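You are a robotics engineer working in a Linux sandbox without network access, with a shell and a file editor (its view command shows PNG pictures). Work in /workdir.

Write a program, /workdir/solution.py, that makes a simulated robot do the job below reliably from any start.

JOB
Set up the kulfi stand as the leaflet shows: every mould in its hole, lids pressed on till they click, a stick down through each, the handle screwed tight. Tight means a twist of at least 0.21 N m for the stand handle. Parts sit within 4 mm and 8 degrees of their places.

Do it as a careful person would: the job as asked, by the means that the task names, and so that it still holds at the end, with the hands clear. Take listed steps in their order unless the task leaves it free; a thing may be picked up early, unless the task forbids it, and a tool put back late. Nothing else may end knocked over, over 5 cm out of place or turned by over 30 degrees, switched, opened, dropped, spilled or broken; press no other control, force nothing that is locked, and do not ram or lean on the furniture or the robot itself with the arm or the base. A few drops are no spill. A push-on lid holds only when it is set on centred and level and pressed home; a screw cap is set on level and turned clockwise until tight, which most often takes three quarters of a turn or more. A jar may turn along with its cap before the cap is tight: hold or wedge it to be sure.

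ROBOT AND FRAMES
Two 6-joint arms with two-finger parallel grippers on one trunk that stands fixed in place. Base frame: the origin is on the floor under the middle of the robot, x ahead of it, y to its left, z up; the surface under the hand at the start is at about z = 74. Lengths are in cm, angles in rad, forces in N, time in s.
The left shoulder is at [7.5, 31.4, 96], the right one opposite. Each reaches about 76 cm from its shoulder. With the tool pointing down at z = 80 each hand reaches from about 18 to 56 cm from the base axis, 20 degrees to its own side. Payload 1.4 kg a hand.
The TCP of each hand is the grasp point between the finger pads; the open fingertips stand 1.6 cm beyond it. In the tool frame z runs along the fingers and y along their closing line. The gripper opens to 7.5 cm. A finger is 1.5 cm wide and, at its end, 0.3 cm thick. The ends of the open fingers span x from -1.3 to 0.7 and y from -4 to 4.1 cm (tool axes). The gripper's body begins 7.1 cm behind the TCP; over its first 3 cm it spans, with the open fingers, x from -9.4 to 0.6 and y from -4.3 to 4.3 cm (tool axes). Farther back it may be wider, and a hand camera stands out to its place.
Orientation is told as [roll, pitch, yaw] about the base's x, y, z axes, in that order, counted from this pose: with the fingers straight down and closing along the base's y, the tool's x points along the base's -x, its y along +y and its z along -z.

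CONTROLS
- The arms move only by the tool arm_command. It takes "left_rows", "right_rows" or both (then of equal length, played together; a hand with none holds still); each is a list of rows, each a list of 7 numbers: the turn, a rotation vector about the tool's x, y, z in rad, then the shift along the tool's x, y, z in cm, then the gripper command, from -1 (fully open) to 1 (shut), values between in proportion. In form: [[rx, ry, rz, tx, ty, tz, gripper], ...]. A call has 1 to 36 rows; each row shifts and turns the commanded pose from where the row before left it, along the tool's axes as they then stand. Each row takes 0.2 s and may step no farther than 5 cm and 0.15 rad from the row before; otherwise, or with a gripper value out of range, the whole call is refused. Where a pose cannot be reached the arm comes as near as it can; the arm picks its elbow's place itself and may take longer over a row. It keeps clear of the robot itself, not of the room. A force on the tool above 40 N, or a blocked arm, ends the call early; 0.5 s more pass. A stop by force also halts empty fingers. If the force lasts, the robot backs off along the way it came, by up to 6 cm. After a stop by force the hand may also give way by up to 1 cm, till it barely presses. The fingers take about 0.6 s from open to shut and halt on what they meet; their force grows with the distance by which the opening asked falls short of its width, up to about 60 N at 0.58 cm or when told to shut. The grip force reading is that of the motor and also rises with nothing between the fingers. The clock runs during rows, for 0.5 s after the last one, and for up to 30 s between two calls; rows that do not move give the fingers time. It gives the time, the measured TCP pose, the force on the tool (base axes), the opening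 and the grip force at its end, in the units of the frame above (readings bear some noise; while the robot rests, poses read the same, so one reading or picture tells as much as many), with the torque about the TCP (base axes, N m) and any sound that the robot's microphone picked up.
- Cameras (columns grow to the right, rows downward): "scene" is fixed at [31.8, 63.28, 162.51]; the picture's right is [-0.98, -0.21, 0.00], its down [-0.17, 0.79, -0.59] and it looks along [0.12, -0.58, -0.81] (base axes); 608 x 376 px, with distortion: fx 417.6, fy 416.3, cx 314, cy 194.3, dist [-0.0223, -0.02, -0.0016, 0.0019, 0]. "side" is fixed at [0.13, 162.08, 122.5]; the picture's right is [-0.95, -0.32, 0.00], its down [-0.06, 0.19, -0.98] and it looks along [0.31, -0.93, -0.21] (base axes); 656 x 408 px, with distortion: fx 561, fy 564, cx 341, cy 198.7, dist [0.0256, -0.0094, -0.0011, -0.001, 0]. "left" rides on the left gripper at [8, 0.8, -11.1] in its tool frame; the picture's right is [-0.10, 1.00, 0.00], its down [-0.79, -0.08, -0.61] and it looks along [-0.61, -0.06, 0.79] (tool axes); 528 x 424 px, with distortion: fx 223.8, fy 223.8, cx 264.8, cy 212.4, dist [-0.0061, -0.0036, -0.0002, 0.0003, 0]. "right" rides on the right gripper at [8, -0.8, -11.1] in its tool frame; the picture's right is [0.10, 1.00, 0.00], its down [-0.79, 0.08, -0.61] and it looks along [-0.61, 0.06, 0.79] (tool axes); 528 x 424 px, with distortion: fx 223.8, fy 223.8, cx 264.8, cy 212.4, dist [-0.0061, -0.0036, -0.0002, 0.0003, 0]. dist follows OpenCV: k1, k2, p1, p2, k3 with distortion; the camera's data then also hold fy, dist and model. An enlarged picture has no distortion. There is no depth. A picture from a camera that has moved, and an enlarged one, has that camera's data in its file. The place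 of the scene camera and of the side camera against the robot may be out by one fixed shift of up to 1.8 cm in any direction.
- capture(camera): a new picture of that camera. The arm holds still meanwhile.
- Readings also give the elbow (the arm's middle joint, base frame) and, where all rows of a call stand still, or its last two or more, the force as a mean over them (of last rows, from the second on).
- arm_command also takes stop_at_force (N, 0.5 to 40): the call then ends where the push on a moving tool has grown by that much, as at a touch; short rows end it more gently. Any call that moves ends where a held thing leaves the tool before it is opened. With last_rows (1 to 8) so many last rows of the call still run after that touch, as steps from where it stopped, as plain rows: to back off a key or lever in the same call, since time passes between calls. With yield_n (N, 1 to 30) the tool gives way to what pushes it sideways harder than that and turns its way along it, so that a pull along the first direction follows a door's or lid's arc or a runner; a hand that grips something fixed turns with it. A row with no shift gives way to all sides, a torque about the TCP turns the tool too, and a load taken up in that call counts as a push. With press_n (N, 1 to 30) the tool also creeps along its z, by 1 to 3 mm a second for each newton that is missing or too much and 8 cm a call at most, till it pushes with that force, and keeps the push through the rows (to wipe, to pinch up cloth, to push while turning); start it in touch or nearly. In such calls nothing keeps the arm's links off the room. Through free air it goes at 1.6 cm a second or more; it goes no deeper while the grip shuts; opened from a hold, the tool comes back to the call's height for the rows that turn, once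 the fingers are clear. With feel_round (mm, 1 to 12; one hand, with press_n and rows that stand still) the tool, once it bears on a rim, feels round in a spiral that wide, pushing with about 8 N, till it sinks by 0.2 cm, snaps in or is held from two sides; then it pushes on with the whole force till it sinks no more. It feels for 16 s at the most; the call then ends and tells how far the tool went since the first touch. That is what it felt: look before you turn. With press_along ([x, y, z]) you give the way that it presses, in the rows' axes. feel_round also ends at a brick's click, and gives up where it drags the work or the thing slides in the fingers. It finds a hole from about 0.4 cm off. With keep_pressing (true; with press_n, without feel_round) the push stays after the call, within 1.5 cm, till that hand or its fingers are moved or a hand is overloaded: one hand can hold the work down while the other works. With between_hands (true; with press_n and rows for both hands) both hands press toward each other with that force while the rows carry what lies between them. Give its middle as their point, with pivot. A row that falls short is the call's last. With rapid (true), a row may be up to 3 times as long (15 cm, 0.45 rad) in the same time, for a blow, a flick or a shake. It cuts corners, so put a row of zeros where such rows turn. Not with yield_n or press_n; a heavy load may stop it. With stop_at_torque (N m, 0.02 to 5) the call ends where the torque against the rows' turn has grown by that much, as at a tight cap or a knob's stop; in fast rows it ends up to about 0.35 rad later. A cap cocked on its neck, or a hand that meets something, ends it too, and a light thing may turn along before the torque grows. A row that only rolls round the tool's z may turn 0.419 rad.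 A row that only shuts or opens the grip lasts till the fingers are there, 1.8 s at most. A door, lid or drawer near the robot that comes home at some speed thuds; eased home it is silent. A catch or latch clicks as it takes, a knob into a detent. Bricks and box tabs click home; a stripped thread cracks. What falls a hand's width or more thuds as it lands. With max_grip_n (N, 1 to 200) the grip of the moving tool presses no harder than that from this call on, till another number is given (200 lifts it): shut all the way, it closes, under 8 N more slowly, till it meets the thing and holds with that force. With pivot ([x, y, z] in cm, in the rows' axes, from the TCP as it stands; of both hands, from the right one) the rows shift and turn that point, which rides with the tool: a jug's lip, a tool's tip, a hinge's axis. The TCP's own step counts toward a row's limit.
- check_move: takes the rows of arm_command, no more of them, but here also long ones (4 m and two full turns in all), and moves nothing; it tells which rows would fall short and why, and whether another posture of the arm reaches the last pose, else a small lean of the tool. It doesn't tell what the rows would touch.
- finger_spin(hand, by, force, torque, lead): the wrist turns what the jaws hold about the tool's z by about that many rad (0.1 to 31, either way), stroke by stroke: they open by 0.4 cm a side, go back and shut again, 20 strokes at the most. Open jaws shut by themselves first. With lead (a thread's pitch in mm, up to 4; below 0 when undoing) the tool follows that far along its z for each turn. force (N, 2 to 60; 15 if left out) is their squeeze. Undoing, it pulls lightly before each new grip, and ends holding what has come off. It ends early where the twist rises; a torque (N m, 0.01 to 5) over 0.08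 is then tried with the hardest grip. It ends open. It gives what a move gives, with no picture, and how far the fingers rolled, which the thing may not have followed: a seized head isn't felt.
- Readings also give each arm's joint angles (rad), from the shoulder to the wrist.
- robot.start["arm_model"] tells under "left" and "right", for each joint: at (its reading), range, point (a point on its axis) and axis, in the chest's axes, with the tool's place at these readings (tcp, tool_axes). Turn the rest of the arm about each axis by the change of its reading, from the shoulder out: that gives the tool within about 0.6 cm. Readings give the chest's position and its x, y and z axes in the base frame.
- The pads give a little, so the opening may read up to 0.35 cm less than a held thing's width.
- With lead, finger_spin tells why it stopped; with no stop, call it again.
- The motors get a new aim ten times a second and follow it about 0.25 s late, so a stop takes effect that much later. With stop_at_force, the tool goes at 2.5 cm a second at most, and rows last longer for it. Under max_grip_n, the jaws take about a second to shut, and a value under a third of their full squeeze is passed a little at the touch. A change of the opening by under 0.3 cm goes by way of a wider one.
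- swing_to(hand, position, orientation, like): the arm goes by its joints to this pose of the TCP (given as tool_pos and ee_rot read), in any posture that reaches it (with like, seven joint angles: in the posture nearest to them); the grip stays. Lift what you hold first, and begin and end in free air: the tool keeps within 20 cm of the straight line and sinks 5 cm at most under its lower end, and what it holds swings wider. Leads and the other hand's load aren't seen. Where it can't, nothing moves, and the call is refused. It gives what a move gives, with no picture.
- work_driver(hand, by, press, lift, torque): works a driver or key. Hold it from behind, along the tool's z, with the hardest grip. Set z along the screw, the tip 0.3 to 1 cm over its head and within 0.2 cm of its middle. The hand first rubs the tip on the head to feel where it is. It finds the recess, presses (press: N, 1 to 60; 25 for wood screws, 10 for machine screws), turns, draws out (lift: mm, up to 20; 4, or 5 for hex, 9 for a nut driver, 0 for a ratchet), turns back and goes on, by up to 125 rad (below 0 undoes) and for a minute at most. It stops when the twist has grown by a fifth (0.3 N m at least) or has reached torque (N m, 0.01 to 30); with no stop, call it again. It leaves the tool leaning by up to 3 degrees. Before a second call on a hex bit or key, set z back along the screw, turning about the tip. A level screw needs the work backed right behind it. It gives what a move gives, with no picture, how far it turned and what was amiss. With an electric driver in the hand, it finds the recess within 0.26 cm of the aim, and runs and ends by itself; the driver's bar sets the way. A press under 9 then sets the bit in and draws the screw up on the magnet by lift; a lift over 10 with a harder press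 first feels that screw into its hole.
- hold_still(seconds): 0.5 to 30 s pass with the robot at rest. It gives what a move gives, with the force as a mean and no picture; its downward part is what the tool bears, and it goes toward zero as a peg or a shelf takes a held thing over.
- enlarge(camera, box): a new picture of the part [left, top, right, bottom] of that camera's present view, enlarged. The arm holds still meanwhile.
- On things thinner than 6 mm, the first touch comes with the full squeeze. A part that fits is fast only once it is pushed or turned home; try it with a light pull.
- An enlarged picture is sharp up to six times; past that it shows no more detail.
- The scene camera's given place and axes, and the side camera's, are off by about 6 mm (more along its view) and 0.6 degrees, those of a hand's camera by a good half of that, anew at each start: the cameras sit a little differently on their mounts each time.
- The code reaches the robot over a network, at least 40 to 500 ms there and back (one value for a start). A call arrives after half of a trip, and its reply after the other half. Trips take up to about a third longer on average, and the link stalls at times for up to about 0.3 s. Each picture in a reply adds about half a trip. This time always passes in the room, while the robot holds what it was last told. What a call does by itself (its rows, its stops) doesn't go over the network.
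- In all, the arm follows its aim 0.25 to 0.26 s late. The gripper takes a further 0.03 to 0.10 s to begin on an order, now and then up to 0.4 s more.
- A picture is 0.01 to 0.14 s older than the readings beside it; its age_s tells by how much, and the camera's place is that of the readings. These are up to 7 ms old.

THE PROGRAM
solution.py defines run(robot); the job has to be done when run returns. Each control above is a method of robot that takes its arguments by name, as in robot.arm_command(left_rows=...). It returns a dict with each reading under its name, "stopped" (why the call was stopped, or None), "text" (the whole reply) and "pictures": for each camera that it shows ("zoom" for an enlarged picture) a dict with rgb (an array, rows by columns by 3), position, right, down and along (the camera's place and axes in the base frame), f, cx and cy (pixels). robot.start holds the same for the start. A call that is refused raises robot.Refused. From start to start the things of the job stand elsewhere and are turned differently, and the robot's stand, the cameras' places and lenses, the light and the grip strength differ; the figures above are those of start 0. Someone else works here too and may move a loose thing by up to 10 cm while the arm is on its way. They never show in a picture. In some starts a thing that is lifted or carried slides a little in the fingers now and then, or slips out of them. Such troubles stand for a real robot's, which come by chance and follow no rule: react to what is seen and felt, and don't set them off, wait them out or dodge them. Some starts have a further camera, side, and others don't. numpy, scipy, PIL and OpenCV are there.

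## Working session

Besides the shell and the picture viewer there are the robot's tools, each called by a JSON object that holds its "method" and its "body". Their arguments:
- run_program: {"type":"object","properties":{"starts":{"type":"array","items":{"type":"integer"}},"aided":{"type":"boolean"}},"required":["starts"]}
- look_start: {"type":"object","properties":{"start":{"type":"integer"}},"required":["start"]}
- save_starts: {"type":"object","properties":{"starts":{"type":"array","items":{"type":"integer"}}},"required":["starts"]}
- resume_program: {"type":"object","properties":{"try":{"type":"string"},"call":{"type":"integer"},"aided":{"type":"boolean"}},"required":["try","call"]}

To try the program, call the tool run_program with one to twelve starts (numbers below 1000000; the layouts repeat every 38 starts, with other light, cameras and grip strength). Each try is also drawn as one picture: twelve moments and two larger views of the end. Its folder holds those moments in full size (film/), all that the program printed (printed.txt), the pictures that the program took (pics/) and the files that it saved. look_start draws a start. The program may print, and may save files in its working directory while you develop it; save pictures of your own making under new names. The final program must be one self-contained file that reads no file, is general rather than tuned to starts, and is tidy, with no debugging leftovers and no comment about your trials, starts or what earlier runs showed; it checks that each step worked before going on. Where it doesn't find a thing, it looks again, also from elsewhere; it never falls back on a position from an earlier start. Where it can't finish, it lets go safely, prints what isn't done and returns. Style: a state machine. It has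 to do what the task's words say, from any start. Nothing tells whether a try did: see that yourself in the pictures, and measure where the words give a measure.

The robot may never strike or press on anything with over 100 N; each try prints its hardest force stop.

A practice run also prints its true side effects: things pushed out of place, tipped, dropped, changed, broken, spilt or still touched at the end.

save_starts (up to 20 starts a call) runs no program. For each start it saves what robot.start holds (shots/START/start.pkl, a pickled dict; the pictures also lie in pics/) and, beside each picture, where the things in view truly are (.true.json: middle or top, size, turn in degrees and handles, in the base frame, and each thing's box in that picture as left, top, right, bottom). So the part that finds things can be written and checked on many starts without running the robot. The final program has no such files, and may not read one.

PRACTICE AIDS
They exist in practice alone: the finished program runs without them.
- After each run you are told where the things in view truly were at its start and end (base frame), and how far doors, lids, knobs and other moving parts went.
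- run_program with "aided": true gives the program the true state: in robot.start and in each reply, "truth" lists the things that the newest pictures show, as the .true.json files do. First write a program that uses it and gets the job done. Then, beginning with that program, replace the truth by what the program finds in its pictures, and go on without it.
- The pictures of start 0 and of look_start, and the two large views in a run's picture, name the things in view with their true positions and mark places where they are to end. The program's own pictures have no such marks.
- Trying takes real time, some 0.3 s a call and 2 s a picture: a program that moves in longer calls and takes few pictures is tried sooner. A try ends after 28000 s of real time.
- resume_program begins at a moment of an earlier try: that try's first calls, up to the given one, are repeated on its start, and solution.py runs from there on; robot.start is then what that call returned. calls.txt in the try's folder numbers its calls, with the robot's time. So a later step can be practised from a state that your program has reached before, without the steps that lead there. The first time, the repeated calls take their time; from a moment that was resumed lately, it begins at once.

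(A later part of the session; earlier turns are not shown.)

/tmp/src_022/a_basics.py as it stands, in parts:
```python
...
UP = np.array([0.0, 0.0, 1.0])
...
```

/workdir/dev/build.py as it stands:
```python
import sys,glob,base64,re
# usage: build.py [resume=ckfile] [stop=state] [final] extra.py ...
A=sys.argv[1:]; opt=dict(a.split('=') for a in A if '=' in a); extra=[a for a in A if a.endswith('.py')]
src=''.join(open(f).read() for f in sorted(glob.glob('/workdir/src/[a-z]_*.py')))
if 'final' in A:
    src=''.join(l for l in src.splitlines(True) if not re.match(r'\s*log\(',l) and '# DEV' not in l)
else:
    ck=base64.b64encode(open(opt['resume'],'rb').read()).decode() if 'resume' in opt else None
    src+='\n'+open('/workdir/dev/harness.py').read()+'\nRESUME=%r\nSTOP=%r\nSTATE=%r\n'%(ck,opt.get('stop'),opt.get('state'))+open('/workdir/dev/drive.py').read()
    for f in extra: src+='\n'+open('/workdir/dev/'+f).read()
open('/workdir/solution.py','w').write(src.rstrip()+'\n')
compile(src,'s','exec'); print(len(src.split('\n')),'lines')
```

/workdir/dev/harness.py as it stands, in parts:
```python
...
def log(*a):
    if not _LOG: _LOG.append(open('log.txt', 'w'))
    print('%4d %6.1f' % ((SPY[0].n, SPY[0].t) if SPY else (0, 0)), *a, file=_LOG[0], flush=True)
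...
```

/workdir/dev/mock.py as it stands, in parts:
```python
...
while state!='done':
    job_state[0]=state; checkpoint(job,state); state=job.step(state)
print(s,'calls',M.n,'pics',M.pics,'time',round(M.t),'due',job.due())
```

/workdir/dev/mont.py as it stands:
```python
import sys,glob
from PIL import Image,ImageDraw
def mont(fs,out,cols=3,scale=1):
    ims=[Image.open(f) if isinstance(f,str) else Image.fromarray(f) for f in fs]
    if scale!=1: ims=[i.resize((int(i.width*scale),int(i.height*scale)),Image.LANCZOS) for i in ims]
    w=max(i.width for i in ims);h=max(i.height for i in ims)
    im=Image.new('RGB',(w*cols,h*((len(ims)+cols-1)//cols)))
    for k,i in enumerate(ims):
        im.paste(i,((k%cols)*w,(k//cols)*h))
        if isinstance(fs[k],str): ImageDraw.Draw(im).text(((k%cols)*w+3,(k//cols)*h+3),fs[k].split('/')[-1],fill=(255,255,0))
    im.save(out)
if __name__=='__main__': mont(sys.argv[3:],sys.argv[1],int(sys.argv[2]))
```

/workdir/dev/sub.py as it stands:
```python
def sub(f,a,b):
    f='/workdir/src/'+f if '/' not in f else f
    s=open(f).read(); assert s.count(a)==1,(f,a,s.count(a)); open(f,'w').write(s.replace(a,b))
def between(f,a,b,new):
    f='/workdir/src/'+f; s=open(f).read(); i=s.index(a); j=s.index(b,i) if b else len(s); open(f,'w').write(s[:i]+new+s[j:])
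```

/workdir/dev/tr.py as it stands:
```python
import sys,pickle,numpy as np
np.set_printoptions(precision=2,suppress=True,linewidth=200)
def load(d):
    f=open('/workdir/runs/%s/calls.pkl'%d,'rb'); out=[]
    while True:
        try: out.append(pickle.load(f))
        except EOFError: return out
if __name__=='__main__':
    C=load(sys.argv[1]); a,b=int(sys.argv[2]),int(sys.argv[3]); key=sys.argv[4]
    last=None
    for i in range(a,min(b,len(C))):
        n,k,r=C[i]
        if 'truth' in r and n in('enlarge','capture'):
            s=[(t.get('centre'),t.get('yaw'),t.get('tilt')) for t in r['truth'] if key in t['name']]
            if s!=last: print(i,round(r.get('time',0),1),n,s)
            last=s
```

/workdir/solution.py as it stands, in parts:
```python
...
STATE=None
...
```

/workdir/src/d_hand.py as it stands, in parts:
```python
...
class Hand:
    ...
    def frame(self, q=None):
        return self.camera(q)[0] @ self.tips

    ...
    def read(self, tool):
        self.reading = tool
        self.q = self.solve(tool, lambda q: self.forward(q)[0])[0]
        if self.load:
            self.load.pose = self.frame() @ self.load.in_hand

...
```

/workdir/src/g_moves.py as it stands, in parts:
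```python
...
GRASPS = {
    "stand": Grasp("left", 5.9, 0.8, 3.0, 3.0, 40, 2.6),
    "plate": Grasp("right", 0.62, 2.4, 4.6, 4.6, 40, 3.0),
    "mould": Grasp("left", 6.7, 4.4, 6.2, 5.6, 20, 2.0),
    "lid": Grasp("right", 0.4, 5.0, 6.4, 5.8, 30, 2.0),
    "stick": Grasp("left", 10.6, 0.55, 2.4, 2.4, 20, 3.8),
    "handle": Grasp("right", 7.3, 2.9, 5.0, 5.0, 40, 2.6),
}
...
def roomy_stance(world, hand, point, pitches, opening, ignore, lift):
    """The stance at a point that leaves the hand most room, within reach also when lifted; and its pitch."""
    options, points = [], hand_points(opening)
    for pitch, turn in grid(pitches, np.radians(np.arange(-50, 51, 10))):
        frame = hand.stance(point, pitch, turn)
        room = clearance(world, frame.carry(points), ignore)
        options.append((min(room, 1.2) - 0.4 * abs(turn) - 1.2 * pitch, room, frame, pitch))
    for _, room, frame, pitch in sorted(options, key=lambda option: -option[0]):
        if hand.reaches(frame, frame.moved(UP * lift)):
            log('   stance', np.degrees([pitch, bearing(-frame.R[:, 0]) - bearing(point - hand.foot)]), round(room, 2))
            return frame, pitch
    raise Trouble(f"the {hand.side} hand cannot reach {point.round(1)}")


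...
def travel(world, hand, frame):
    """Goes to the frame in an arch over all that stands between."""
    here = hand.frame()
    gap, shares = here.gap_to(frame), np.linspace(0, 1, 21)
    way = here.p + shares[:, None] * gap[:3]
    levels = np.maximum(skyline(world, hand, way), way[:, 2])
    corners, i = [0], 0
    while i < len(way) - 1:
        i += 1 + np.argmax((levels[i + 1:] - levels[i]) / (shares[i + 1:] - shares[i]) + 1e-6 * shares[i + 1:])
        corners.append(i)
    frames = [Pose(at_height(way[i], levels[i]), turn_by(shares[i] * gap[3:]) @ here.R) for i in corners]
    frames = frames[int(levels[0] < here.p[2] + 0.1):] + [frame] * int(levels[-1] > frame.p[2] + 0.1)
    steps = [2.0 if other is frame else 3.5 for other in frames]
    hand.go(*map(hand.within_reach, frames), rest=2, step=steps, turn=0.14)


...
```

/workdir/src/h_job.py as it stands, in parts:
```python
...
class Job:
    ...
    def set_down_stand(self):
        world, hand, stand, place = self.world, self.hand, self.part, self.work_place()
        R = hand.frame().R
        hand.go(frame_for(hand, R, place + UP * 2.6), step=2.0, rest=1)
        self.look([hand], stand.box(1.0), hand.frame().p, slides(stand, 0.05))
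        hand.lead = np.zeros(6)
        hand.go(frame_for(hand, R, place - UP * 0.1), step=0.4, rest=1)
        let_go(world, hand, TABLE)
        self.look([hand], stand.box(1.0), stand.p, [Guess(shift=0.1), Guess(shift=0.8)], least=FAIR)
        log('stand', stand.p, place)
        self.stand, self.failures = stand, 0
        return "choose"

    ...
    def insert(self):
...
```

```bash
cd /workdir && export OMP_NUM_THREADS=1 && sed -i 's/min(room, 1.2) - 0.4/min(room, 1.0) - 0.4/' src/g_moves.py && for s in 0 12 21 30; do python dev/mock.py $s | tail -3; done; python dev/build.py
```

```text
not sure that a handle sits in its place
the stand is set up; the handle bore a twist of 0.50 N m
0 calls 478 pics 167 time 583 due None
not sure that a handle sits in its place
the stand is set up; the handle bore a twist of 0.50 N m
12 calls 480 pics 167 time 585 due None
not sure that a handle sits in its place
the stand is set up; the handle bore a twist of 0.50 N m
21 calls 482 pics 167 time 579 due None
not sure that a handle sits in its place
the stand is set up; the handle bore a twist of 0.50 N m
30 calls 475 pics 167 time 578 due None
1619 lines
```

{"method": "run_program", "body": {"starts": [1,2,3,4], "aided": true}}

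```text
start 1: the program ran to its end; ended at 869 s after 586 calls; force stops 0; side effects: none; picture: runs/023_start1/film.png
truly, at the start (base frame, cm): kulfi stand middle [50.6, 6.5, 78.1], turned -93.0 degrees; holder plate middle [51.3, -28.1, 76.0], turned -82.0 degrees; kulfi mould middle [33.4, 39.2, 79.6], turned -88.0 degrees; kulfi mould middle [33.7, 31.0, 79.6], turned -88.0 degrees; kulfi mould middle [34.0, 22.8, 79.6], turned -88.0 degrees; kulfi mould middle [41.9, 39.5, 79.6], turned -88.0 degrees; kulfi mould middle [42.2, 31.3, 79.6], turned -88.0 degrees; kulfi mould middle [42.5, 23.1, 79.6], turned -88.0 degrees; bamboo stick middle [51.1, 41.8, 81.7], turned -88.0 degrees; bamboo stick middle [51.7, 37.7, 81.7], turned -88.0 degrees; bamboo stick middle [51.6, 33.7, 81.7], turned -88.0 degrees; bamboo stick middle [51.8, 29.7, 81.7], turned -88.0 degrees; bamboo stick middle [52.0, 25.7, 81.7], turned -88.0 degrees; bamboo stick middle [51.9, 21.8, 81.7], turned -88.0 degrees; mould lid middle [35.8, -8.6, 76.2], turned -96.0 degrees; mould lid middle [34.9, -16.4, 76.2], turned -96.0 degrees
truly, at the end (base frame, cm): kulfi stand middle [37.9, 5.9, 78.1], turned -93.0 degrees; holder plate middle [38.0, 5.9, 80.0], turned -36.0 degrees; kulfi mould middle [43.4, 8.4, 78.7], turned 174.0 degrees; kulfi mould middle [42.8, 2.4, 78.7], turned -127.0 degrees; kulfi mould middle [37.4, -0.1, 78.7], turned -68.0 degrees; kulfi mould middle [33.1, 9.4, 78.7], turned -119.0 degrees; kulfi mould middle [32.5, 3.3, 78.7], turned -135.0 degrees; kulfi mould middle [38.6, 11.9, 78.7], turned -105.0 degrees; bamboo stick middle [33.1, 9.5, 81.1], turned -139.0 degrees; bamboo stick middle [38.6, 11.9, 81.1], turned -127.0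 degrees; bamboo stick middle [32.6, 3.3, 81.1], turned -138.0 degrees; bamboo stick middle [43.4, 8.3, 81.1], turned -117.0 degrees; bamboo stick middle [37.5, -0.2, 81.1], turned -126.0 degrees; bamboo stick middle [42.9, 2.4, 81.1], turned -113.0 degrees; mould lid middle [33.1, 9.4, 83.1], turned -96.0 degrees; mould lid middle [42.8, 2.4, 83.1], turned -70.0 degrees
pick: the fingers did not get down to the stick
the stand is set up; the handle bore a twist of 0.45 N m

start 2: the program ran to its end; ended at 1026 s after 618 calls; force stops 0; side effects: none; picture: runs/023_start2/film.png
truly, at the start (base frame, cm): kulfi stand middle [49.0, 6.8, 78.1], turned -93.0 degrees; holder plate middle [53.8, -26.7, 76.0], turned -73.0 degrees; kulfi mould middle [35.4, 39.1, 79.6], turned -86.0 degrees; kulfi mould middle [36.0, 31.0, 79.6], turned -86.0 degrees; kulfi mould middle [36.7, 22.8, 79.6], turned -86.0 degrees; kulfi mould middle [43.9, 39.8, 79.6], turned -86.0 degrees; kulfi mould middle [44.5, 31.6, 79.6], turned -86.0 degrees; kulfi mould middle [45.2, 23.5, 79.6], turned -86.0 degrees; bamboo stick middle [53.0, 42.5, 81.7], turned -86.0 degrees; bamboo stick middle [53.5, 38.4, 81.7], turned -86.0 degrees; bamboo stick middle [53.8, 34.4, 81.7], turned -86.0 degrees; bamboo stick middle [54.2, 30.4, 81.7], turned -86.0 degrees; bamboo stick middle [54.3, 26.3, 81.7], turned -86.0 degrees; bamboo stick middle [54.6, 22.5, 81.7], turned -86.0 degrees; mould lid middle [35.3, -10.0, 76.2], turned -87.0 degrees; mould lid middle [35.7, -17.8, 76.2], turned -87.0 degrees
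truly, at the end (base frame, cm): kulfi stand middle [39.0, 5.5, 78.1], turned -90.0 degrees; holder plate middle [39.0, 5.5, 80.0], turned -27.0 degrees; kulfi mould middle [39.5, -0.5, 78.7], turned -103.0 degrees; kulfi mould middle [44.4, 2.8, 78.7], turned -118.0 degrees; kulfi mould middle [44.1, 8.7, 78.7], turned -129.0 degrees; kulfi mould middle [38.6, 11.5, 78.7], turned -126.0 degrees; kulfi mould middle [34.0, 2.1, 78.7], turned -129.0 degrees; kulfi mould middle [33.6, 8.1, 78.7], turned -84.0 degrees; bamboo stick middle [33.7, 8.1, 81.1], turned -137.0 degrees; bamboo stick middle [38.6, 11.4, 81.1], turned -122.0 degrees; bamboo stick middle [34.0, 2.1, 81.1], turned -131.0 degrees; bamboo stick middle [44.1, 8.6, 81.1], turned -111.0 degrees; bamboo stick middle [39.4, -0.6, 81.1], turned -118.0 degrees; bamboo stick middle [44.4, 2.8, 81.1], turned -108.0 degrees; mould lid middle [33.6, 8.1, 83.1], turned -78.0 degrees; mould lid middle [44.4, 2.8, 83.1], turned -44.0 degrees
insert: the plate has caught on something
insert: the handle has caught on something
the stand is set up; the handle bore a twist of 0.56 N m

start 3: the program ran to its end; ended at 958 s after 596 calls; force stops 0; side effects: none; picture: runs/023_start3/film.png
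truly, at the start (base frame, cm): kulfi stand middle [49.7, 7.1, 78.1], turned -97.0 degrees; holder plate middle [51.3, -26.3, 76.0], turned -73.0 degrees; kulfi mould middle [35.3, 40.3, 79.6], turned -88.0 degrees; kulfi mould middle [35.5, 32.1, 79.6], turned -88.0 degrees; kulfi mould middle [35.8, 23.9, 79.6], turned -88.0 degrees; kulfi mould middle [43.8, 40.5, 79.6], turned -88.0 degrees; kulfi mould middle [44.0, 32.3, 79.6], turned -88.0 degrees; kulfi mould middle [44.3, 24.1, 79.6], turned -88.0 degrees; bamboo stick middle [53.0, 42.8, 81.7], turned -88.0 degrees; bamboo stick middle [53.4, 38.6, 81.7], turned -88.0 degrees; bamboo stick middle [53.5, 34.6, 81.7], turned -88.0 degrees; bamboo stick middle [53.6, 30.6, 81.7], turned -88.0 degrees; bamboo stick middle [53.5, 26.6, 81.7], turned -88.0 degrees; bamboo stick middle [53.6, 22.8, 81.7], turned -88.0 degrees; mould lid middle [32.8, -9.6, 76.2], turned -87.0 degrees; mould lid middle [33.3, -17.4, 76.2], turned -87.0 degrees
truly, at the end (base frame, cm): kulfi stand middle [36.6, 6.2, 78.1], turned -98.0 degrees; holder plate middle [36.6, 6.2, 80.0], turned -34.0 degrees; kulfi mould middle [42.0, 8.8, 78.7], turned -180.0 degrees; kulfi mould middle [41.5, 2.9, 78.7], turned -130.0 degrees; kulfi mould middle [36.1, 0.2, 78.7], turned -71.0 degrees; kulfi mould middle [31.6, 9.6, 78.7], turned -163.0 degrees; kulfi mould middle [31.1, 3.5, 78.7], turned -139.0 degrees; kulfi mould middle [36.9, 12.3, 78.7], turned -108.0 degrees; bamboo stick middle [31.7, 9.5, 81.1], turned -142.0 degrees; bamboo stick middle [36.9, 12.2, 81.1], turned -128.0 degrees; bamboo stick middle [31.1, 3.5, 81.1], turned -141.0 degrees; bamboo stick middle [42.0, 8.8, 81.1], turned -119.0 degrees; bamboo stick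 middle [36.0, 0.2, 81.1], turned -127.0 degrees; bamboo stick middle [41.5, 2.9, 81.1], turned -115.0 degrees; mould lid middle [31.6, 9.6, 83.1], turned -77.0 degrees; mould lid middle [41.5, 2.9, 83.1], turned -60.0 degrees
pick: the plate is not where it should be
the stand is set up; the handle bore a twist of 0.52 N m

start 4: the program ran to its end; ended at 1027 s after 611 calls; force stops 0; side effects: none; picture: runs/023_start4/film.png
truly, at the start (base frame, cm): kulfi stand middle [50.6, 8.1, 78.1], turned -93.0 degrees; holder plate middle [54.3, -26.9, 76.0], turned -73.0 degrees; kulfi mould middle [33.5, 40.9, 79.6], turned -91.0 degrees; kulfi mould middle [33.4, 32.8, 79.6], turned -91.0 degrees; kulfi mould middle [33.3, 24.6, 79.6], turned -91.0 degrees; kulfi mould middle [42.0, 40.8, 79.6], turned -91.0 degrees; kulfi mould middle [41.9, 32.6, 79.6], turned -91.0 degrees; kulfi mould middle [41.8, 24.4, 79.6], turned -91.0 degrees; bamboo stick middle [51.4, 42.6, 81.7], turned -91.0 degrees; bamboo stick middle [51.7, 38.5, 81.7], turned -91.0 degrees; bamboo stick middle [51.4, 34.5, 81.7], turned -91.0 degrees; bamboo stick middle [51.5, 30.5, 81.7], turned -91.0 degrees; bamboo stick middle [51.3, 26.5, 81.7], turned -91.0 degrees; bamboo stick middle [51.1, 22.6, 81.7], turned -91.0 degrees; mould lid middle [36.0, -10.0, 76.2], turned -87.0 degrees; mould lid middle [36.4, -17.8, 76.2], turned -87.0 degrees
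truly, at the end (base frame, cm): kulfi stand middle [37.7, 6.8, 78.1], turned -98.0 degrees; holder plate middle [37.8, 6.8, 80.0], turned -29.0 degrees; kulfi mould middle [42.9, 9.9, 78.7], turned -177.0 degrees; kulfi mould middle [43.0, 3.9, 78.7], turned -137.0 degrees; kulfi mould middle [37.9, 0.9, 78.7], turned -78.0 degrees; kulfi mould middle [32.5, 9.7, 78.7], turned -161.0 degrees; kulfi mould middle [32.6, 3.8, 78.7], turned -147.0 degrees; kulfi mould middle [37.6, 12.9, 78.7], turned -117.0 degrees; bamboo stick middle [32.5, 9.7, 81.1], turned -152.0 degrees; bamboo stick middle [37.7, 12.9, 81.1], turned -137.0 degrees; bamboo stick middle [32.5, 3.7, 81.1], turned -148.0 degrees; bamboo stick middle [42.9, 9.9, 81.1], turned -125.0 degrees; bamboo stick middle [37.8, 0.8, 81.1], turned -134.0 degrees; bamboo stick middle [43.1, 3.8, 81.1], turned -121.0 degrees; mould lid middle [32.5, 9.7, 83.1], turned -58.0 degrees; mould lid middle [43.0, 3.9, 83.1], turned -50.0 degrees
aim: the handle slipped out of the right hand
screw: the stand is not where it was
the stand is set up; the handle bore a twist of 0.45 N m
```

```bash
cd /workdir; cat > dev/ctx.sh <<'E'
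# context before each TROUBLE: ctx.sh run [before] [after] [exclude]
grep -vE "${4:-STATE|guess|try }" /workdir/runs/$1/log.txt | grep -B${2:-8} -A${3:-4} TROUBLE | cut -c1-${W:-170}
E
for s in 1 2 4; do echo "#### $s"; bash dev/ctx.sh 023_start$s 9 9; done
```

```text
#### 1
 382  541.2      settle [ 0.06  0.06 -0.02] [  1.46 -15.43   8.76  -1.25   1.8   -0.68]
 383  543.3    in stick 1.2 [ 0.01  0.1  -0.92] [ 0.8 -0.8  0.3]
 384  546.0    in stick 10.0 [ 0.18  0.01 -9.48] [-0.1  0.8  1.5]
 388  549.0    look ['left', 'right'] stick 0.79 group 0.72 lid:0.74 lid:0.74 lid:0.73 lid:0.79 lid:0.79 lid:0.81 pla:0.65 wid:0.57 sta:0.64 nar:0.91 mou:0.59 mou:0.70 mo
 388  549.0 seated stick [ 0.16 -0.01 -0.01] miss 0.08 tilt 0.5
 388  549.0 choose stick [52.23 38.29 75.19] left [14. 20. 26. 32.]
 388  549.0    stance [14.  0.] 1.78
 390  553.7    look ['left'] stick 0.65 group 0.00 nar:0.67 sti:0.65 sti:0.55
 391  556.2      settle [-0.14  0.18 -0.98] [  1.01 -16.53  10.85  -3.01   2.92  -1.51]
 391  556.2 TROUBLE pick the fingers did not get down to the stick
 396  561.9 choose stick [52.63 38.34 75.2 ] left [14. 20. 26. 32.]
 396  561.9    stance [14. -0.] 1.79
 398  564.8    look ['left'] stick 0.67 group 0.00 nar:0.67 sti:0.54 sti:0.67
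 399  567.3      settle [-0.15  0.06 -0.43] [0. 0. 0. 0. 0. 0.]
 400  568.2      settle [-0.05  0.13 -0.05] [-2.52  1.16  9.05 -7.43 -4.07 -1.88]
 401  569.1      settle [-0.04 -0.01 -0.04] [-5.56  2.13  8.61 -6.51 -7.33 -3.01]
 402  571.7    grip stick 0.45 22.2
 403  573.2    stance [14.  0.] 1.87
 406  576.8    look ['left', 'right'] stick 0.88 group 0.78 lid:0.82 lid:0.83 lid:0.83 lid:0.87 lid:0.87 lid:0.88 pla:0.74 wid:0.96 sta:0.69 han:0.49 nar:0.94 mou:0.24 mo
#### 2
  46   78.3      settle [-0.02  0.12  0.31] [ -3.1  -11.06  -5.66  -2.99  -1.71  -2.38]
  47   79.4      settle [0.08 0.12 0.28] [ -1.98 -14.99  -6.35  -2.07  -1.49  -0.21]
  48   80.4      settle [-0.01  0.11  0.16] [ -1.95 -20.07  -4.06  -5.57  -1.83   0.99]
  50   80.4    look ['right', 'left'] plate 0.86 group 0.84 lid:0.83 lid:0.76 lid:0.83 lid:0.78 lid:0.52 pla:0.86 wid:0.94 sta:0.84 han:0.83 nar:0.87 mou:0.57 mou:0.61 mo
  50   80.4    aim plate [-0.02 -0.13  0.23] tilt 0.2 in hand [-0.03 -0.03  0.41]
  51   82.8      settle [0.   0.07 0.14] [ -1.95 -20.07  -4.06  -5.57  -1.83   0.99]
  52   83.9      settle [-0.03  0.13  0.1 ] [ -1.87 -20.91  -6.03  -4.2   -3.55  -0.09]
  53   85.0      settle [ 0.   -0.03 -0.07] [ -0.95 -20.84  -8.59  -3.15  -5.38  -1.61]
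  54   87.2    in plate 1.2 [ 0.09  0.15 -0.02] [-1.  -2.3  0.3]
  54   87.2 TROUBLE insert the plate has caught on something
  56   89.7    stance [14.  0.] 6.62
  59   91.6    look ['right', 'left'] plate 0.89 group 0.88 lid:0.89 lid:0.75 lid:0.76 lid:0.71 lid:0.57 pla:0.89 wid:0.95 sta:0.88 han:0.87 nar:0.88 mou:0.59 mou:0.63 mo
  59   91.6    aim plate [-0.3  -0.33  1.4 ] tilt 1.2 in hand [-0.03 -0.03  0.41]
  60   94.4      settle [0.24 0.2  0.29] [0. 0. 0. 0. 0. 0.]
  61   95.4      settle [0.22 0.19 0.28] [-1.11 -4.48  1.12 -6.68 -2.06 -2.39]
  62   96.5      settle [0.02 0.18 0.2 ] [-2.24 -6.02 -2.93 -8.47 -4.47 -4.87]
  63   97.5      settle [0.08 0.02 0.19] [-1.61 -7.73 -4.77 -9.01 -6.   -2.57]
  65   97.5    look ['right', 'left'] plate 0.86 group 0.88 lid:0.85 lid:0.79 lid:0.82 lid:0.74 lid:0.50 pla:0.86 wid:0.94 sta:0.88 han:0.84 nar:0.85 mou:0.57 mou:0.60 mo
  65   97.5    aim plate [-0.08 -0.1   0.24] tilt 0.3 in hand [-0.03 -0.03  0.41]
--
 458  741.2      settle [0.26 0.25 0.26] [  1.1   12.26 -13.86   4.93   3.64   2.84]
 459  742.2      settle [0.16 0.14 0.26] [  1.32   9.24 -12.46  -2.96   4.2    1.13]
 460  743.3      settle [0.04 0.01 0.2 ] [  1.28   6.24 -12.32  -6.25   4.36   0.1 ]
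 461  744.3      settle [0.11 0.1  0.21] [  0.55   2.91 -11.61  -6.33   3.25  -0.63]
 462  745.5      settle [0.   0.04 0.17] [ -0.04  -0.42  -9.96 -10.02   1.9   -2.18]
 464  745.5    look ['right', 'left'] handle 0.76 group 0.78 lid:0.82 lid:0.83 lid:0.79 lid:0.79 lid:0.75 lid:0.86 pla:0.68 wid:0.97 sta:0.54 han:0.76 nar:0.92 mou:0.64 m
 464  745.5    aim handle [-0.1  -0.05  0.23] tilt 0.3 in hand [-0.17 -0.1   7.  ]
 465  748.3      settle [ 0.04 -0.03  0.09] [ -0.04  -0.42  -9.96 -10.02   1.9   -2.18]
 466  750.6    in handle 1.2 [0.44 0.56 0.08] [0.8 0.7 4.6]
 466  750.6 TROUBLE insert the handle has caught on something
 468  753.4    stance [32.  0.] 2.66
 471  755.5    look ['right', 'left'] handle 0.80 group 0.80 lid:0.82 lid:0.83 lid:0.84 lid:0.81 lid:0.81 lid:0.90 pla:0.70 wid:0.95 sta:0.67 han:0.80 nar:0.93 mou:0.76 m
 471  755.5    aim handle [-0.58 -0.59  3.51] tilt 3.0 in hand [-0.09 -0.06  6.99]
 472  758.8      settle [0.34 0.32 0.2 ] [0. 0. 0. 0. 0. 0.]
 473  759.9      settle [0.21 0.2  0.22] [  0.4   -2.58   3.92 -13.63   2.38   2.15]
 474  761.0      settle [0.17 0.08 0.19] [  0.03  -2.68   0.69 -15.84   2.47   3.19]
 476  761.0    look ['right', 'left'] handle 0.78 group 0.80 lid:0.83 lid:0.85 lid:0.82 lid:0.82 lid:0.76 lid:0.87 pla:0.69 wid:0.97 sta:0.64 han:0.78 nar:0.92 mou:0.72 m
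 476  761.0    aim handle [-0.23 -0.12  0.21] tilt 0.4 in hand [-0.1  -0.06  6.99]
 477  763.6      settle [0.1  0.14 0.21] [  0.03  -2.68   0.69 -15.84   2.47   3.19]
#### 4
 434  690.1 choose handle [59.68 -9.52 75.18] right [32. 38. 44.]
 435  694.3    stance [32.  0.] 11.38
 437  697.5    look ['right'] handle 0.66 group 0.00 wid:0.96 han:0.66
 438  700.3      settle [-0.04 -0.14 -0.18] [-3.42  4.91  0.88 -1.01 -0.98  0.05]
 439  701.5      settle [ 0.06 -0.    0.13] [-3.9   3.16  8.71 -6.89  2.3   2.28]
 440  703.8    grip handle 2.78 32.3
 441  705.2    stance [32.  0.] 2.44
 442  707.6    [arm_command] stopped=stopped in row 7 (right hand): the held thing left the tool; the commanded pose is now the measured one ['stopped in row 7 (right han
 442  707.6    SLIP handle [50.08 -3.25 86.13] 0.0 2.78
 442  707.6 TROUBLE aim the handle slipped out of the right hand
 447  713.5 choose handle [57.71 -9.   75.2 ] right [29. 35. 41. 47.]
 447  713.5    stance [29.  0.] 9.84
 449  716.9    look ['right'] handle 0.66 group 0.00 wid:0.96 han:0.66
 450  719.6      settle [-0.08  0.22 -0.28] [0. 0. 0. 0. 0. 0.]
 451  720.6      settle [0.01 0.14 0.03] [ 1.73  2.15  3.16 -5.03 -2.46  2.1 ]
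 452  721.6      settle [ 0.05 -0.    0.3 ] [ 2.35  2.07  3.09 -6.49 -4.65  3.16]
 453  722.6      settle [0.06 0.08 0.27] [ 2.26  2.15 -5.09  2.19 -4.05  3.63]
 454  723.6      settle [-0.03  0.04  0.07] [  3.01   2.33 -12.3    8.53  -3.58   3.65]
 455  726.0    grip handle 2.77 31.8
--
 472  746.7      settle [-0.04  0.02 -0.15] [-1.29 -8.29 -8.04 -4.88 -3.69 -2.36]
 473  748.9    in handle 1.2 [-0.01  0.07 -0.53] [1.5 1.4 3.5]
 477  752.4    look ['right', 'left'] handle 0.72 group 0.77 lid:0.80 lid:0.76 lid:0.79 lid:0.77 lid:0.79 lid:0.87 pla:0.66 wid:0.92 nar:0.93 mou:0.92 mou:0.75 mou:0.64 m
 477  752.4 seated handle [0.   0.02 0.03] miss 0.01 tilt 0.4
 481  761.8    look ['left', 'right'] handle 0.77 group 0.68 lid:0.64 lid:0.70 lid:0.70 lid:0.63 lid:0.81 lid:0.83 pla:0.64 sta:0.26 nar:0.94 mou:0.16 mou:0.38 mou:0.37 s
 482  765.0      settle [-0.2  -0.09 -0.05] [0. 0. 0. 0. 0. 0.]
 483  766.0      settle [-0.09 -0.04  0.06] [ 0.09 -4.69  9.29 -7.15 -6.39 -2.69]
 486  773.1 stroke 1 gap 0.76 -1.46 2.81 [-0.3 -1.2  6.6] [-0.41 -0.53  0.06]
 491  779.1    look ['left', 'right'] handle 0.49 group 0.22 lid:0.06 lid:0.62 lid:0.14 lid:0.03 lid:0.15 lid:0.10 pla:0.23 sta:0.07 nar:0.90 mou:0.07 mou:0.18 mou:0.23 s
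 491  779.1 TROUBLE screw the stand is not where it was
 496  786.4    regain 0.59 [37.27  6.59 73.96] [ 0.   0.  -0.1] 0.5934114577742416
 503  805.0    look ['left', 'right'] handle 0.79 group 0.68 lid:0.61 lid:0.69 lid:0.69 lid:0.66 lid:0.81 lid:0.81 pla:0.66 sta:0.26 nar:0.93 mou:0.17 mou:0.84 mou:0.45 m
 504  808.2      settle [-0.08  0.1  -0.07] [0. 0. 0. 0. 0. 0.]
 505  809.2      settle [ 0.05 -0.13  0.24] [ -2.02  -8.13  14.15 -11.34  -2.8   -0.23]
 506  810.2      settle [-0.07 -0.05  0.19] [ -2.48 -14.04  17.2  -16.66  -6.48  -2.86]
 507  811.2      settle [-0.02 -0.09  0.12] [ -2.13 -18.77  19.36 -17.25  -8.32  -2.64]
 510  819.1 stroke 3 gap 0.72 -1.46 2.76 [-3.7 -4.5 14.9] [-0.49 -0.63  0.09]
 515  825.3    look ['left', 'right'] handle 0.74 group 0.67 lid:0.56 lid:0.69 lid:0.66 lid:0.67 lid:0.75 lid:0.81 pla:0.61 sta:0.20 nar:0.93 mou:0.18 mou:0.74 mou:0.49 m
 516  828.3      settle [-0.04 -0.06  0.02] [ -2.13 -18.77  19.36 -17.25  -8.32  -2.64]
```

```bash
cd /workdir && for s in 1 2 3 4; do echo "#### $s"; grep -E "stroke|tight|final handle" runs/023_start$s/log.txt | cut -c1-120 | tail -14; done
```

```text
#### 1
 543  792.5 stroke 9 gap 0.27 -1.48 2.78 [-0.3 -4.8 13.8] [-0.06 -0.22  0.09]
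 552  811.4 stroke 10 gap 0.20 -1.47 2.79 [-0.7 -4.2 14.6] [-0.25 -0.22  0.1 ]
 561  829.2 stroke 11 gap 0.13 -1.47 2.77 [-2.1 -4.  12.9] [-0.2  -0.27  0.07]
 570  845.6 stroke 12 gap 0.06 1.17 2.79 [ 5.5 -3.3  3. ] [ 0.13  0.11 -0.09]
 572  850.2    tight 1.15 [-4.4  0.8 23.5] [-0.2  -0.5   0.24]
 573  851.3    tight 1.113 [-0.9 -1.2 24.6] [ 0.02 -0.11  0.17]
 574  852.4    tight 1.066 [-1.1 -1.  24.5] [-0.18 -0.44  0.31]
 575  853.5    tight 1.032 [-3.9  0.7 23.5] [-0.24 -0.46  0.35]
 576  854.6    tight 0.988 [-2.1 -0.8 25. ] [ 0.06 -0.1   0.34]
 577  855.7    tight 0.946 [-1.6  0.2 23.5] [-0.12 -0.28  0.41]
 578  856.8    tight 0.882 [-1.3  0.2 23.3] [-0.08 -0.08  0.21]
 579  857.9    tight 0.85 [ 0.3 -1.5 23.6] [-0.04 -0.2   0.33]
 580  859.0    tight 0.814 [-0.6 -1.2 23.6] [0.01 0.01 0.45]
 586  868.0 final handle miss 0.02 dz 0.02 tilt 0.4 support 0.76 (144)
#### 2
 536  867.0 stroke 5 gap 0.52 -1.5 2.83 [ 3.8 -4.9 15.4] [0.11 0.67 0.09]
 547  886.8 stroke 6 gap 0.46 -1.49 2.77 [-0.7 -3.4 14.7] [0.03 0.36 0.07]
 556  904.1 stroke 7 gap 0.37 -1.5 2.81 [ 4.8 -6.2 16.5] [0.16 0.82 0.07]
 565  920.6 stroke 8 gap 0.31 -1.49 2.79 [ 1.8 -5.6 15.8] [0.03 0.39 0.06]
 575  943.2 stroke 9 gap 0.24 -1.49 2.79 [-2.6 -0.8 14. ] [0.   0.2  0.08]
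 585  964.9 stroke 10 gap 0.18 -1.49 2.81 [ 4.5 -5.  15.3] [0.27 0.37 0.07]
 596  988.2 stroke 11 gap 0.11 -1.49 2.75 [-0.4 -3.5 14.9] [-0.07  0.09  0.08]
 606 1006.2 stroke 12 gap 0.05 0.75 2.79 [ 6.  -4.4  3. ] [ 0.16  0.21 -0.11]
 608 1010.8    tight 0.737 [ 1.4 -1.6 24.3] [-0.01  0.    0.2 ]
 609 1012.0    tight 0.7 [-1.2  1.7 24.1] [-0.08 -0.16  0.25]
 610 1013.3    tight 0.662 [ 0.2 -0.7 24.9] [0.21 0.03 0.27]
 611 1014.6    tight 0.618 [-2.1  2.  23.7] [-0.07 -0.22  0.43]
 612 1015.9    tight 0.58 [-1.3  0.8 25.3] [0.12 0.03 0.56]
 618 1025.3 final handle miss 0.01 dz -0.00 tilt 0.4 support 0.76 (135)
#### 3
 537  845.1 stroke 7 gap 0.39 -1.48 2.81 [ 1.  -5.3 15.2] [-0.21 -0.02  0.04]
 546  861.5 stroke 8 gap 0.33 -1.48 2.77 [ 0.2 -4.3 14.8] [-0.17 -0.02  0.08]
 555  878.0 stroke 9 gap 0.26 -1.48 2.81 [-3.4  1.6 13.5] [-0.42 -0.03  0.08]
 564  900.2 stroke 10 gap 0.18 -1.48 2.77 [-1.6 -4.7 15.1] [-0.05 -0.27  0.03]
 573  919.6 stroke 11 gap 0.12 -1.48 2.81 [ 0.6 -4.2 14.1] [-0.35  0.03  0.1 ]
 582  935.4 stroke 12 gap 0.05 1.16 2.77 [ 2.3 -1.4  0.8] [-0.05  0.12 -0.05]
 584  940.1    tight 1.138 [ 0.7  0.8 23.7] [-0.22 -0.04  0.11]
 585  941.4    tight 1.098 [-0.8 -0.1 24.4] [ 0.02 -0.04  0.31]
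 586  942.6    tight 1.056 [-1.8 -0.3 24.7] [ 0.06 -0.07  0.3 ]
 587  943.9    tight 1.013 [ 0.1 -2.1 24. ] [-0.19 -0.16  0.42]
 588  945.1    tight 0.974 [-0.6  0.3 23.2] [-0.1  -0.17  0.36]
 589  946.2    tight 0.932 [-0.4  0.1 24.1] [ 0.01 -0.09  0.4 ]
 590  947.5    tight 0.89 [ 0.7 -1.1 23.9] [-0.02 -0.16  0.52]
 596  957.1 final handle miss 0.01 dz 0.02 tilt 0.2 support 0.79 (132)
#### 4
 528  853.7 stroke 5 gap 0.59 -1.46 2.77 [-4.7 -3.  14.9] [-0.51 -0.69  0.06]
 537  871.3 stroke 6 gap 0.52 -1.46 2.78 [-2.9 -3.6 16.4] [-0.65 -0.47  0.1 ]
 546  887.9 stroke 7 gap 0.45 -1.47 2.79 [-3.2 -4.8 16.7] [-0.24 -0.41  0.1 ]
 555  906.2 stroke 8 gap 0.38 -1.47 2.76 [-4.3 -3.6 16.4] [-0.41 -0.49  0.06]
 564  923.7 stroke 9 gap 0.31 -1.46 2.81 [-7.3 -0.4 13.2] [-0.67 -0.66  0.09]
 573  946.3 stroke 10 gap 0.24 -1.47 2.76 [-3.6 -3.2 14.4] [-0.44 -0.59  0.03]
 582  969.8 stroke 11 gap 0.17 -1.47 2.81 [-6.1  1.2 13.7] [-0.69 -0.43 -0.03]
 591  992.5 stroke 12 gap 0.10 -1.46 2.78 [-3.8 -2.4 16.3] [-0.5  -0.68  0.06]
 600 1007.1 stroke 13 gap 0.04 1.52 2.79 [ 5.1 -3.3  3.7] [ 0.05  0.08 -0.05]
 602 1011.9    tight 1.508 [-3.1 -0.2 23.7] [-0.11 -0.37  0.23]
 603 1013.1    tight 1.466 [-1.8 -0.5 23.2] [-0.04 -0.33  0.28]
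 604 1014.3    tight 1.425 [-2.  -0.9 22.9] [0.24 0.   0.32]
 605 1015.5    tight 1.381 [-1.6 -1.  23.1] [ 0.02 -0.3   0.45]
 611 1025.9 final handle miss 0.02 dz 0.00 tilt 0.4 support 0.75 (136)
```

```bash
cd /workdir && python - <<'E'
import sys; sys.path.insert(0,'dev')
from tr import *
C=load('023_start4')
for i in range(439,445):
    n,k,r=C[i]
    print(i,n,len(k.get('right_rows',[])),r.get('time'),r.get('right_tool_pos'),r.get('right_gripper_width'),r.get('right_grip_force'),r.get('right_contact_force'))
print(np.array(C[442][1]['right_rows'])); print(C[442][2]['text'][:600])
E
python dev/mont.py /tmp/m.jpg 3 runs/023_start4/ov/0437.jpg runs/023_start4/ov/0447.jpg runs/023_start4/ov/0449.jpg; ls runs/023_start4/film; grep -h "heard" runs/02[23]*/log.txt | grep -v snap | cut -c1-300
```

```text
439 arm_command 1 701.5 [58.75, -9.74, 83.32] 5.03 0.0 [10.1, 3.2, 0.3]
440 arm_command 2 703.8 [58.7, -9.74, 83.21] 2.78 32.3 [1.1, 0.4, 0.1]
441 arm_command 3 705.2 [58.43, -9.87, 84.75] 2.78 32.6 [9.8, 3.6, -1.3]
442 arm_command 16 707.6 [49.37, -3.78, 94.22] 0.0 41.1 [-4.3, -2.7, -1.2]
443 arm_command 1 708.7 [49.4, -3.84, 94.24] 0.0 41.5 [-1.2, 0.2, -0.4]
444 arm_command 2 709.9 [49.4, -3.84, 94.24] 0.0 41.6 [-0.5, -0.2, -0.2]
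[[ 0.    0.03  0.01 -0.04  0.04 -0.85  1.  ]
 [-0.02  0.   -0.04  0.6   2.03 -2.2   1.  ]
 [-0.02  0.   -0.04  0.52  2.11 -2.15  1.  ]
 [-0.02  0.   -0.04  0.43  2.18 -2.1   1.  ]
 [-0.02  0.   -0.04  0.35  2.24 -2.05  1.  ]
 [-0.02  0.   -0.04  0.26  2.31 -1.99  1.  ]
 [-0.02  0.   -0.04  0.16  2.36 -1.93  1.  ]
 [-0.02  0.   -0.04  0.07  2.41 -1.88  1.  ]
 [-0.03  0.   -0.04  0.9   2.51 -0.32  1.  ]
 [-0.03  0.   -0.04  0.79  2.55 -0.26  1.  ]
 [-0.01  0.   -0.02  0.34  1.29 -0.09  1.  ]
 [-0.01  0.   -0.02  1.36  1.17  1.7   1.  ]
 [-0.01  0.   -0.02  1.33  1.18  1.72  1.  ]
 [-0.   -0.    0.    0.74 -0.09  1.25  1.  ]
 [ 0.    0.    0.    0.    0.    0.    1.  ]
 [ 0.    0.    0.    0.    0.    0.    1.  ]]
time: 707.6
left_tool_pos: [29.29, 28.14, 96.95]
left_ee_rot: [0.016, -0.672, -1.255]
left_contact_force: [-0.9, 0.4, 0.9]
left_ft_torque: [0.04, 0.04, 0.01]
left_gripper_width: 7.47
left_grip_force: 0.0
left_joint angles: [-0.218, -0.248, 0.0, 2.119, 1.175, 0.904, -1.436]
left_elbow: [1.62, 29.01, 121.61]
right_tool_pos: [49.37, -3.78, 94.22]
right_ee_rot: [0.085, -0.498, 0.464]
right_contact_force: [-4.3, -2.7, -1.2]
right_ft_torque: [0.05, -0.03, 0.03]
right_gripper_width: 0.0
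right_grip_force: 41.1
right_joint angles: [0.52, 0.641, 0.0, 1.162, 0.838, 1.511, 0.049]
right_elbow: [21.39, -21.
00_0s.png
01_38s.png
02_71s.png
03_124s.png
04_175s.png
05_246s.png
06_349s.png
07_483s.png
08_631s.png
09_782s.png
10_913s.png
11_1027s.png
```

View /tmp/m.jpg

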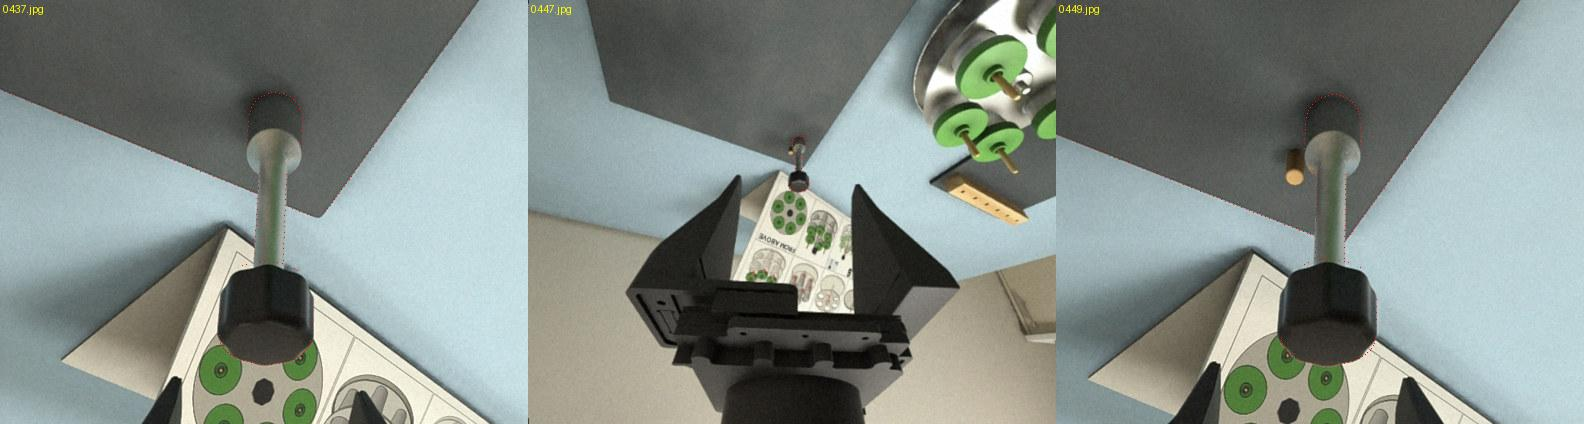

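```bash
cd /workdir && export OMP_NUM_THREADS=1 && python - <<'E'
import sys; sys.path.insert(0,'dev')
from sub import *
sub('g_moves.py','''    here = hand.frame()
    gap, shares''','''    here, hand.lead = hand.frame(), np.zeros(6)
    gap, shares''')
sub('g_moves.py','3.0, 3.0, 40, 2.6)','3.0, 3.0, 40, 3.6)')
sub('g_moves.py','5.0, 5.0, 40, 2.6)','5.0, 5.0, 40, 3.2)')
sub('h_job.py','place + UP * 2.6), step=2.0','place + UP * GRASPS["stand"].lift), step=2.0')
E
python -m cProfile -s cumtime dev/mock.py 0 2>&1 | head -40 | cut -c1-140; python dev/build.py
```

```text
         541778 function calls (526749 primitive calls) in 0.574 seconds

   Ordered by: cumulative time

   ncalls  tottime  percall  cumtime  percall filename:lineno(function)
       57    0.003    0.000    1.244    0.022 __init__.py:1(<module>)
    388/1    0.028    0.000    0.575    0.575 {built-in method builtins.exec}
        1    0.000    0.000    0.575    0.575 mock.py:1(<module>)
    481/5    0.002    0.000    0.524    0.105 <frozen importlib._bootstrap>:1349(_find_and_load)
    480/5    0.002    0.000    0.524    0.105 <frozen importlib._bootstrap>:1304(_find_and_load_unlocked)
    459/6    0.001    0.000    0.523    0.087 <frozen importlib._bootstrap>:911(_load_unlocked)
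    373/6    0.001    0.000    0.523    0.087 <frozen importlib._bootstrap_external>:1017(exec_module)
  1133/12    0.001    0.000    0.522    0.043 <frozen importlib._bootstrap>:480(_call_with_frames_removed)
   459/47    0.000    0.000    0.404    0.009 {built-in method builtins.__import__}
   345/91    0.001    0.000    0.327    0.004 <frozen importlib._bootstrap>:1398(_handle_fromlist)
    65/30    0.000    0.000    0.277    0.009 <frozen importlib._bootstrap_external>:1323(exec_module)
    65/30    0.016    0.000    0.277    0.009 {built-in method _imp.exec_dynamic}
        1    0.000    0.000    0.162    0.162 _kdtree.py:1(<module>)
        1    0.000    0.000    0.142    0.142 replay.py:1(<module>)
  459/450    0.001    0.000    0.140    0.000 <frozen importlib._bootstrap>:806(module_from_spec)
        2    0.000    0.000    0.140    0.070 _base.py:1(<module>)
        1    0.000    0.000    0.138    0.138 _sputils.py:1(<module>)
        2    0.000    0.000    0.137    0.069 _util.py:1(<module>)
        1    0.000    0.000    0.136    0.136 _array_api.py:1(<module>)
    65/62    0.000    0.000    0.133    0.002 <frozen importlib._bootstrap_external>:1315(create_module)
    65/62    0.128    0.002    0.132    0.002 {built-in method _imp.create_dynamic}
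7641/7061    0.002    0.000    0.113    0.000 {built-in method builtins.hasattr}
       10    0.000    0.000    0.111    0.011 __init__.py:707(__getattr__)
      373    0.003    0.000    0.103    0.000 <frozen importlib._bootstrap_external>:1090(get_code)
        2    0.000    0.000    0.062    0.031 __config__.py:1(<module>)
      102    0.000    0.000    0.061    0.001 _docscrape.py:579(__init__)
      102    0.000    0.000    0.053    0.001 _docscrape.py:140(__init__)
      736    0.001    0.000    0.051    0.000 <frozen importlib._bootstrap_external>:1211(get_data)
       68    0.000    0.000    0.044    0.001 _util.py:1202(decorator)
        1    0.000    0.000    0.044    0.044 _geometric_slerp.py:1(<module>)
        1    0.000    0.000    0.043    0.043 distance.py:1(<module>)
      372    0.008    0.000    0.043    0.000 <frozen importlib._bootstrap_external>:779(_compile_bytecode)
      735    0.043    0.000    0.043    0.000 {method 'read' of '_io.BufferedReader' objects}
        1    0.000    0.000    0.040    0.040 f2py2e.py:1(<module>)
      102    0.001    0.000    0.040    0.000 _docscrape.py:388(_parse)
1619 lines
```

```bash
cd /workdir && export OMP_NUM_THREADS=1 && PYTHONPATH=dev python - <<'E' 2>&1 | head -36 | cut -c1-130
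import cProfile,pstats,sys
sys.argv=['m','0']
g={'__name__':'m'}
p=cProfile.Profile(); p.enable(); exec(open('dev/mock.py').read(),g); p.disable()
pstats.Stats(p).sort_stats('cumtime').print_stats(26)
E
```

```text
Traceback (most recent call last):
  File "<stdin>", line 4, in <module>
  File "<string>", line 6, in <module>
  File "<string>", line 9, in <module>
ModuleNotFoundError: No module named 'cv2'
```

```bash
cd /workdir && export OMP_NUM_THREADS=1 && python - <<'E' 2>&1 | head -36 | cut -c1-130
import cProfile,pstats,sys
sys.argv=['m','0']
g={'__name__':'m'}
p=cProfile.Profile(); p.enable(); exec(open('dev/mock.py').read(),g); p.disable()
pstats.Stats(p).sort_stats('cumtime').print_stats(26)
E
```

```text
Traceback (most recent call last):
  File "<stdin>", line 4, in <module>
  File "<string>", line 47, in <module>
  File "<string>", line 1599, in checkpoint
_pickle.PicklingError: Can't pickle <class 'm.Mock'>: import of module 'm' failed
```

```bash
cd /workdir && export OMP_NUM_THREADS=1 && sed -i 's/job_state\[0\]=state; checkpoint(job,state);/job_state[0]=state; log("== STATE",state);/' dev/mock.py && python - <<'E' 2>&1 | head -36 | cut -c1-130
import cProfile,pstats,sys
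sys.argv=['m','0']
g={'__name__':'m'}
p=cProfile.Profile(); p.enable(); exec(open('dev/mock.py').read(),g); p.disable()
pstats.Stats(p).sort_stats('cumtime').print_stats(26)
E
```

```text
not sure that a handle sits in its place
the stand is set up; the handle bore a twist of 0.50 N m
0 calls 484 pics 167 time 589 due None
         12732631 function calls (12717325 primitive calls) in 10.357 seconds

   Ordered by: cumulative time
   List reduced from 2411 to 26 due to restriction <26>

   ncalls  tottime  percall  cumtime  percall filename:lineno(function)
    393/1    0.026    0.000   10.359   10.359 {built-in method builtins.exec}
      123    0.001    0.000    9.939    0.081 <string>:1190(step)
     3274    0.104    0.000    7.562    0.002 <string>:512(solve)
     1250    0.016    0.000    6.505    0.005 <string>:525(joints_for)
      467    0.001    0.000    5.104    0.011 <string>:533(reaches)
      505    0.001    0.000    5.103    0.010 {built-in method builtins.all}
     1425    0.001    0.000    5.103    0.004 <string>:534(<genexpr>)
     7465    0.150    0.000    4.997    0.001 <string>:494(camera)
     7298    0.010    0.000    4.923    0.001 <string>:509(frame)
    24499    0.659    0.000    4.883    0.000 <string>:484(forward)
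       22    0.001    0.000    3.893    0.177 <string>:1280(choose)
       21    0.002    0.000    3.887    0.185 <string>:1051(pitches_for)
       20    0.002    0.000    2.287    0.114 <string>:1331(aim)
       21    0.002    0.000    2.220    0.106 <string>:1301(pick)
       49    0.004    0.000    1.691    0.035 <string>:1069(travel)
      127    0.001    0.000    1.611    0.013 <string>:631(go)
   154459    0.525    0.000    1.581    0.000 <string>:95(turned)
      292    0.000    0.000    1.405    0.005 <string>:622(joints)
       41    0.005    0.000    1.298    0.032 <string>:1037(roomy_stance)
      317    0.009    0.000    1.116    0.004 <string>:599(play)
    22395    0.050    0.000    1.068    0.000 <string>:502(turns)
   184625    0.092    0.000    1.031    0.000 <string>:57(turn_by)
       94    0.002    0.000    0.942    0.010 <string>:1245(look)
```

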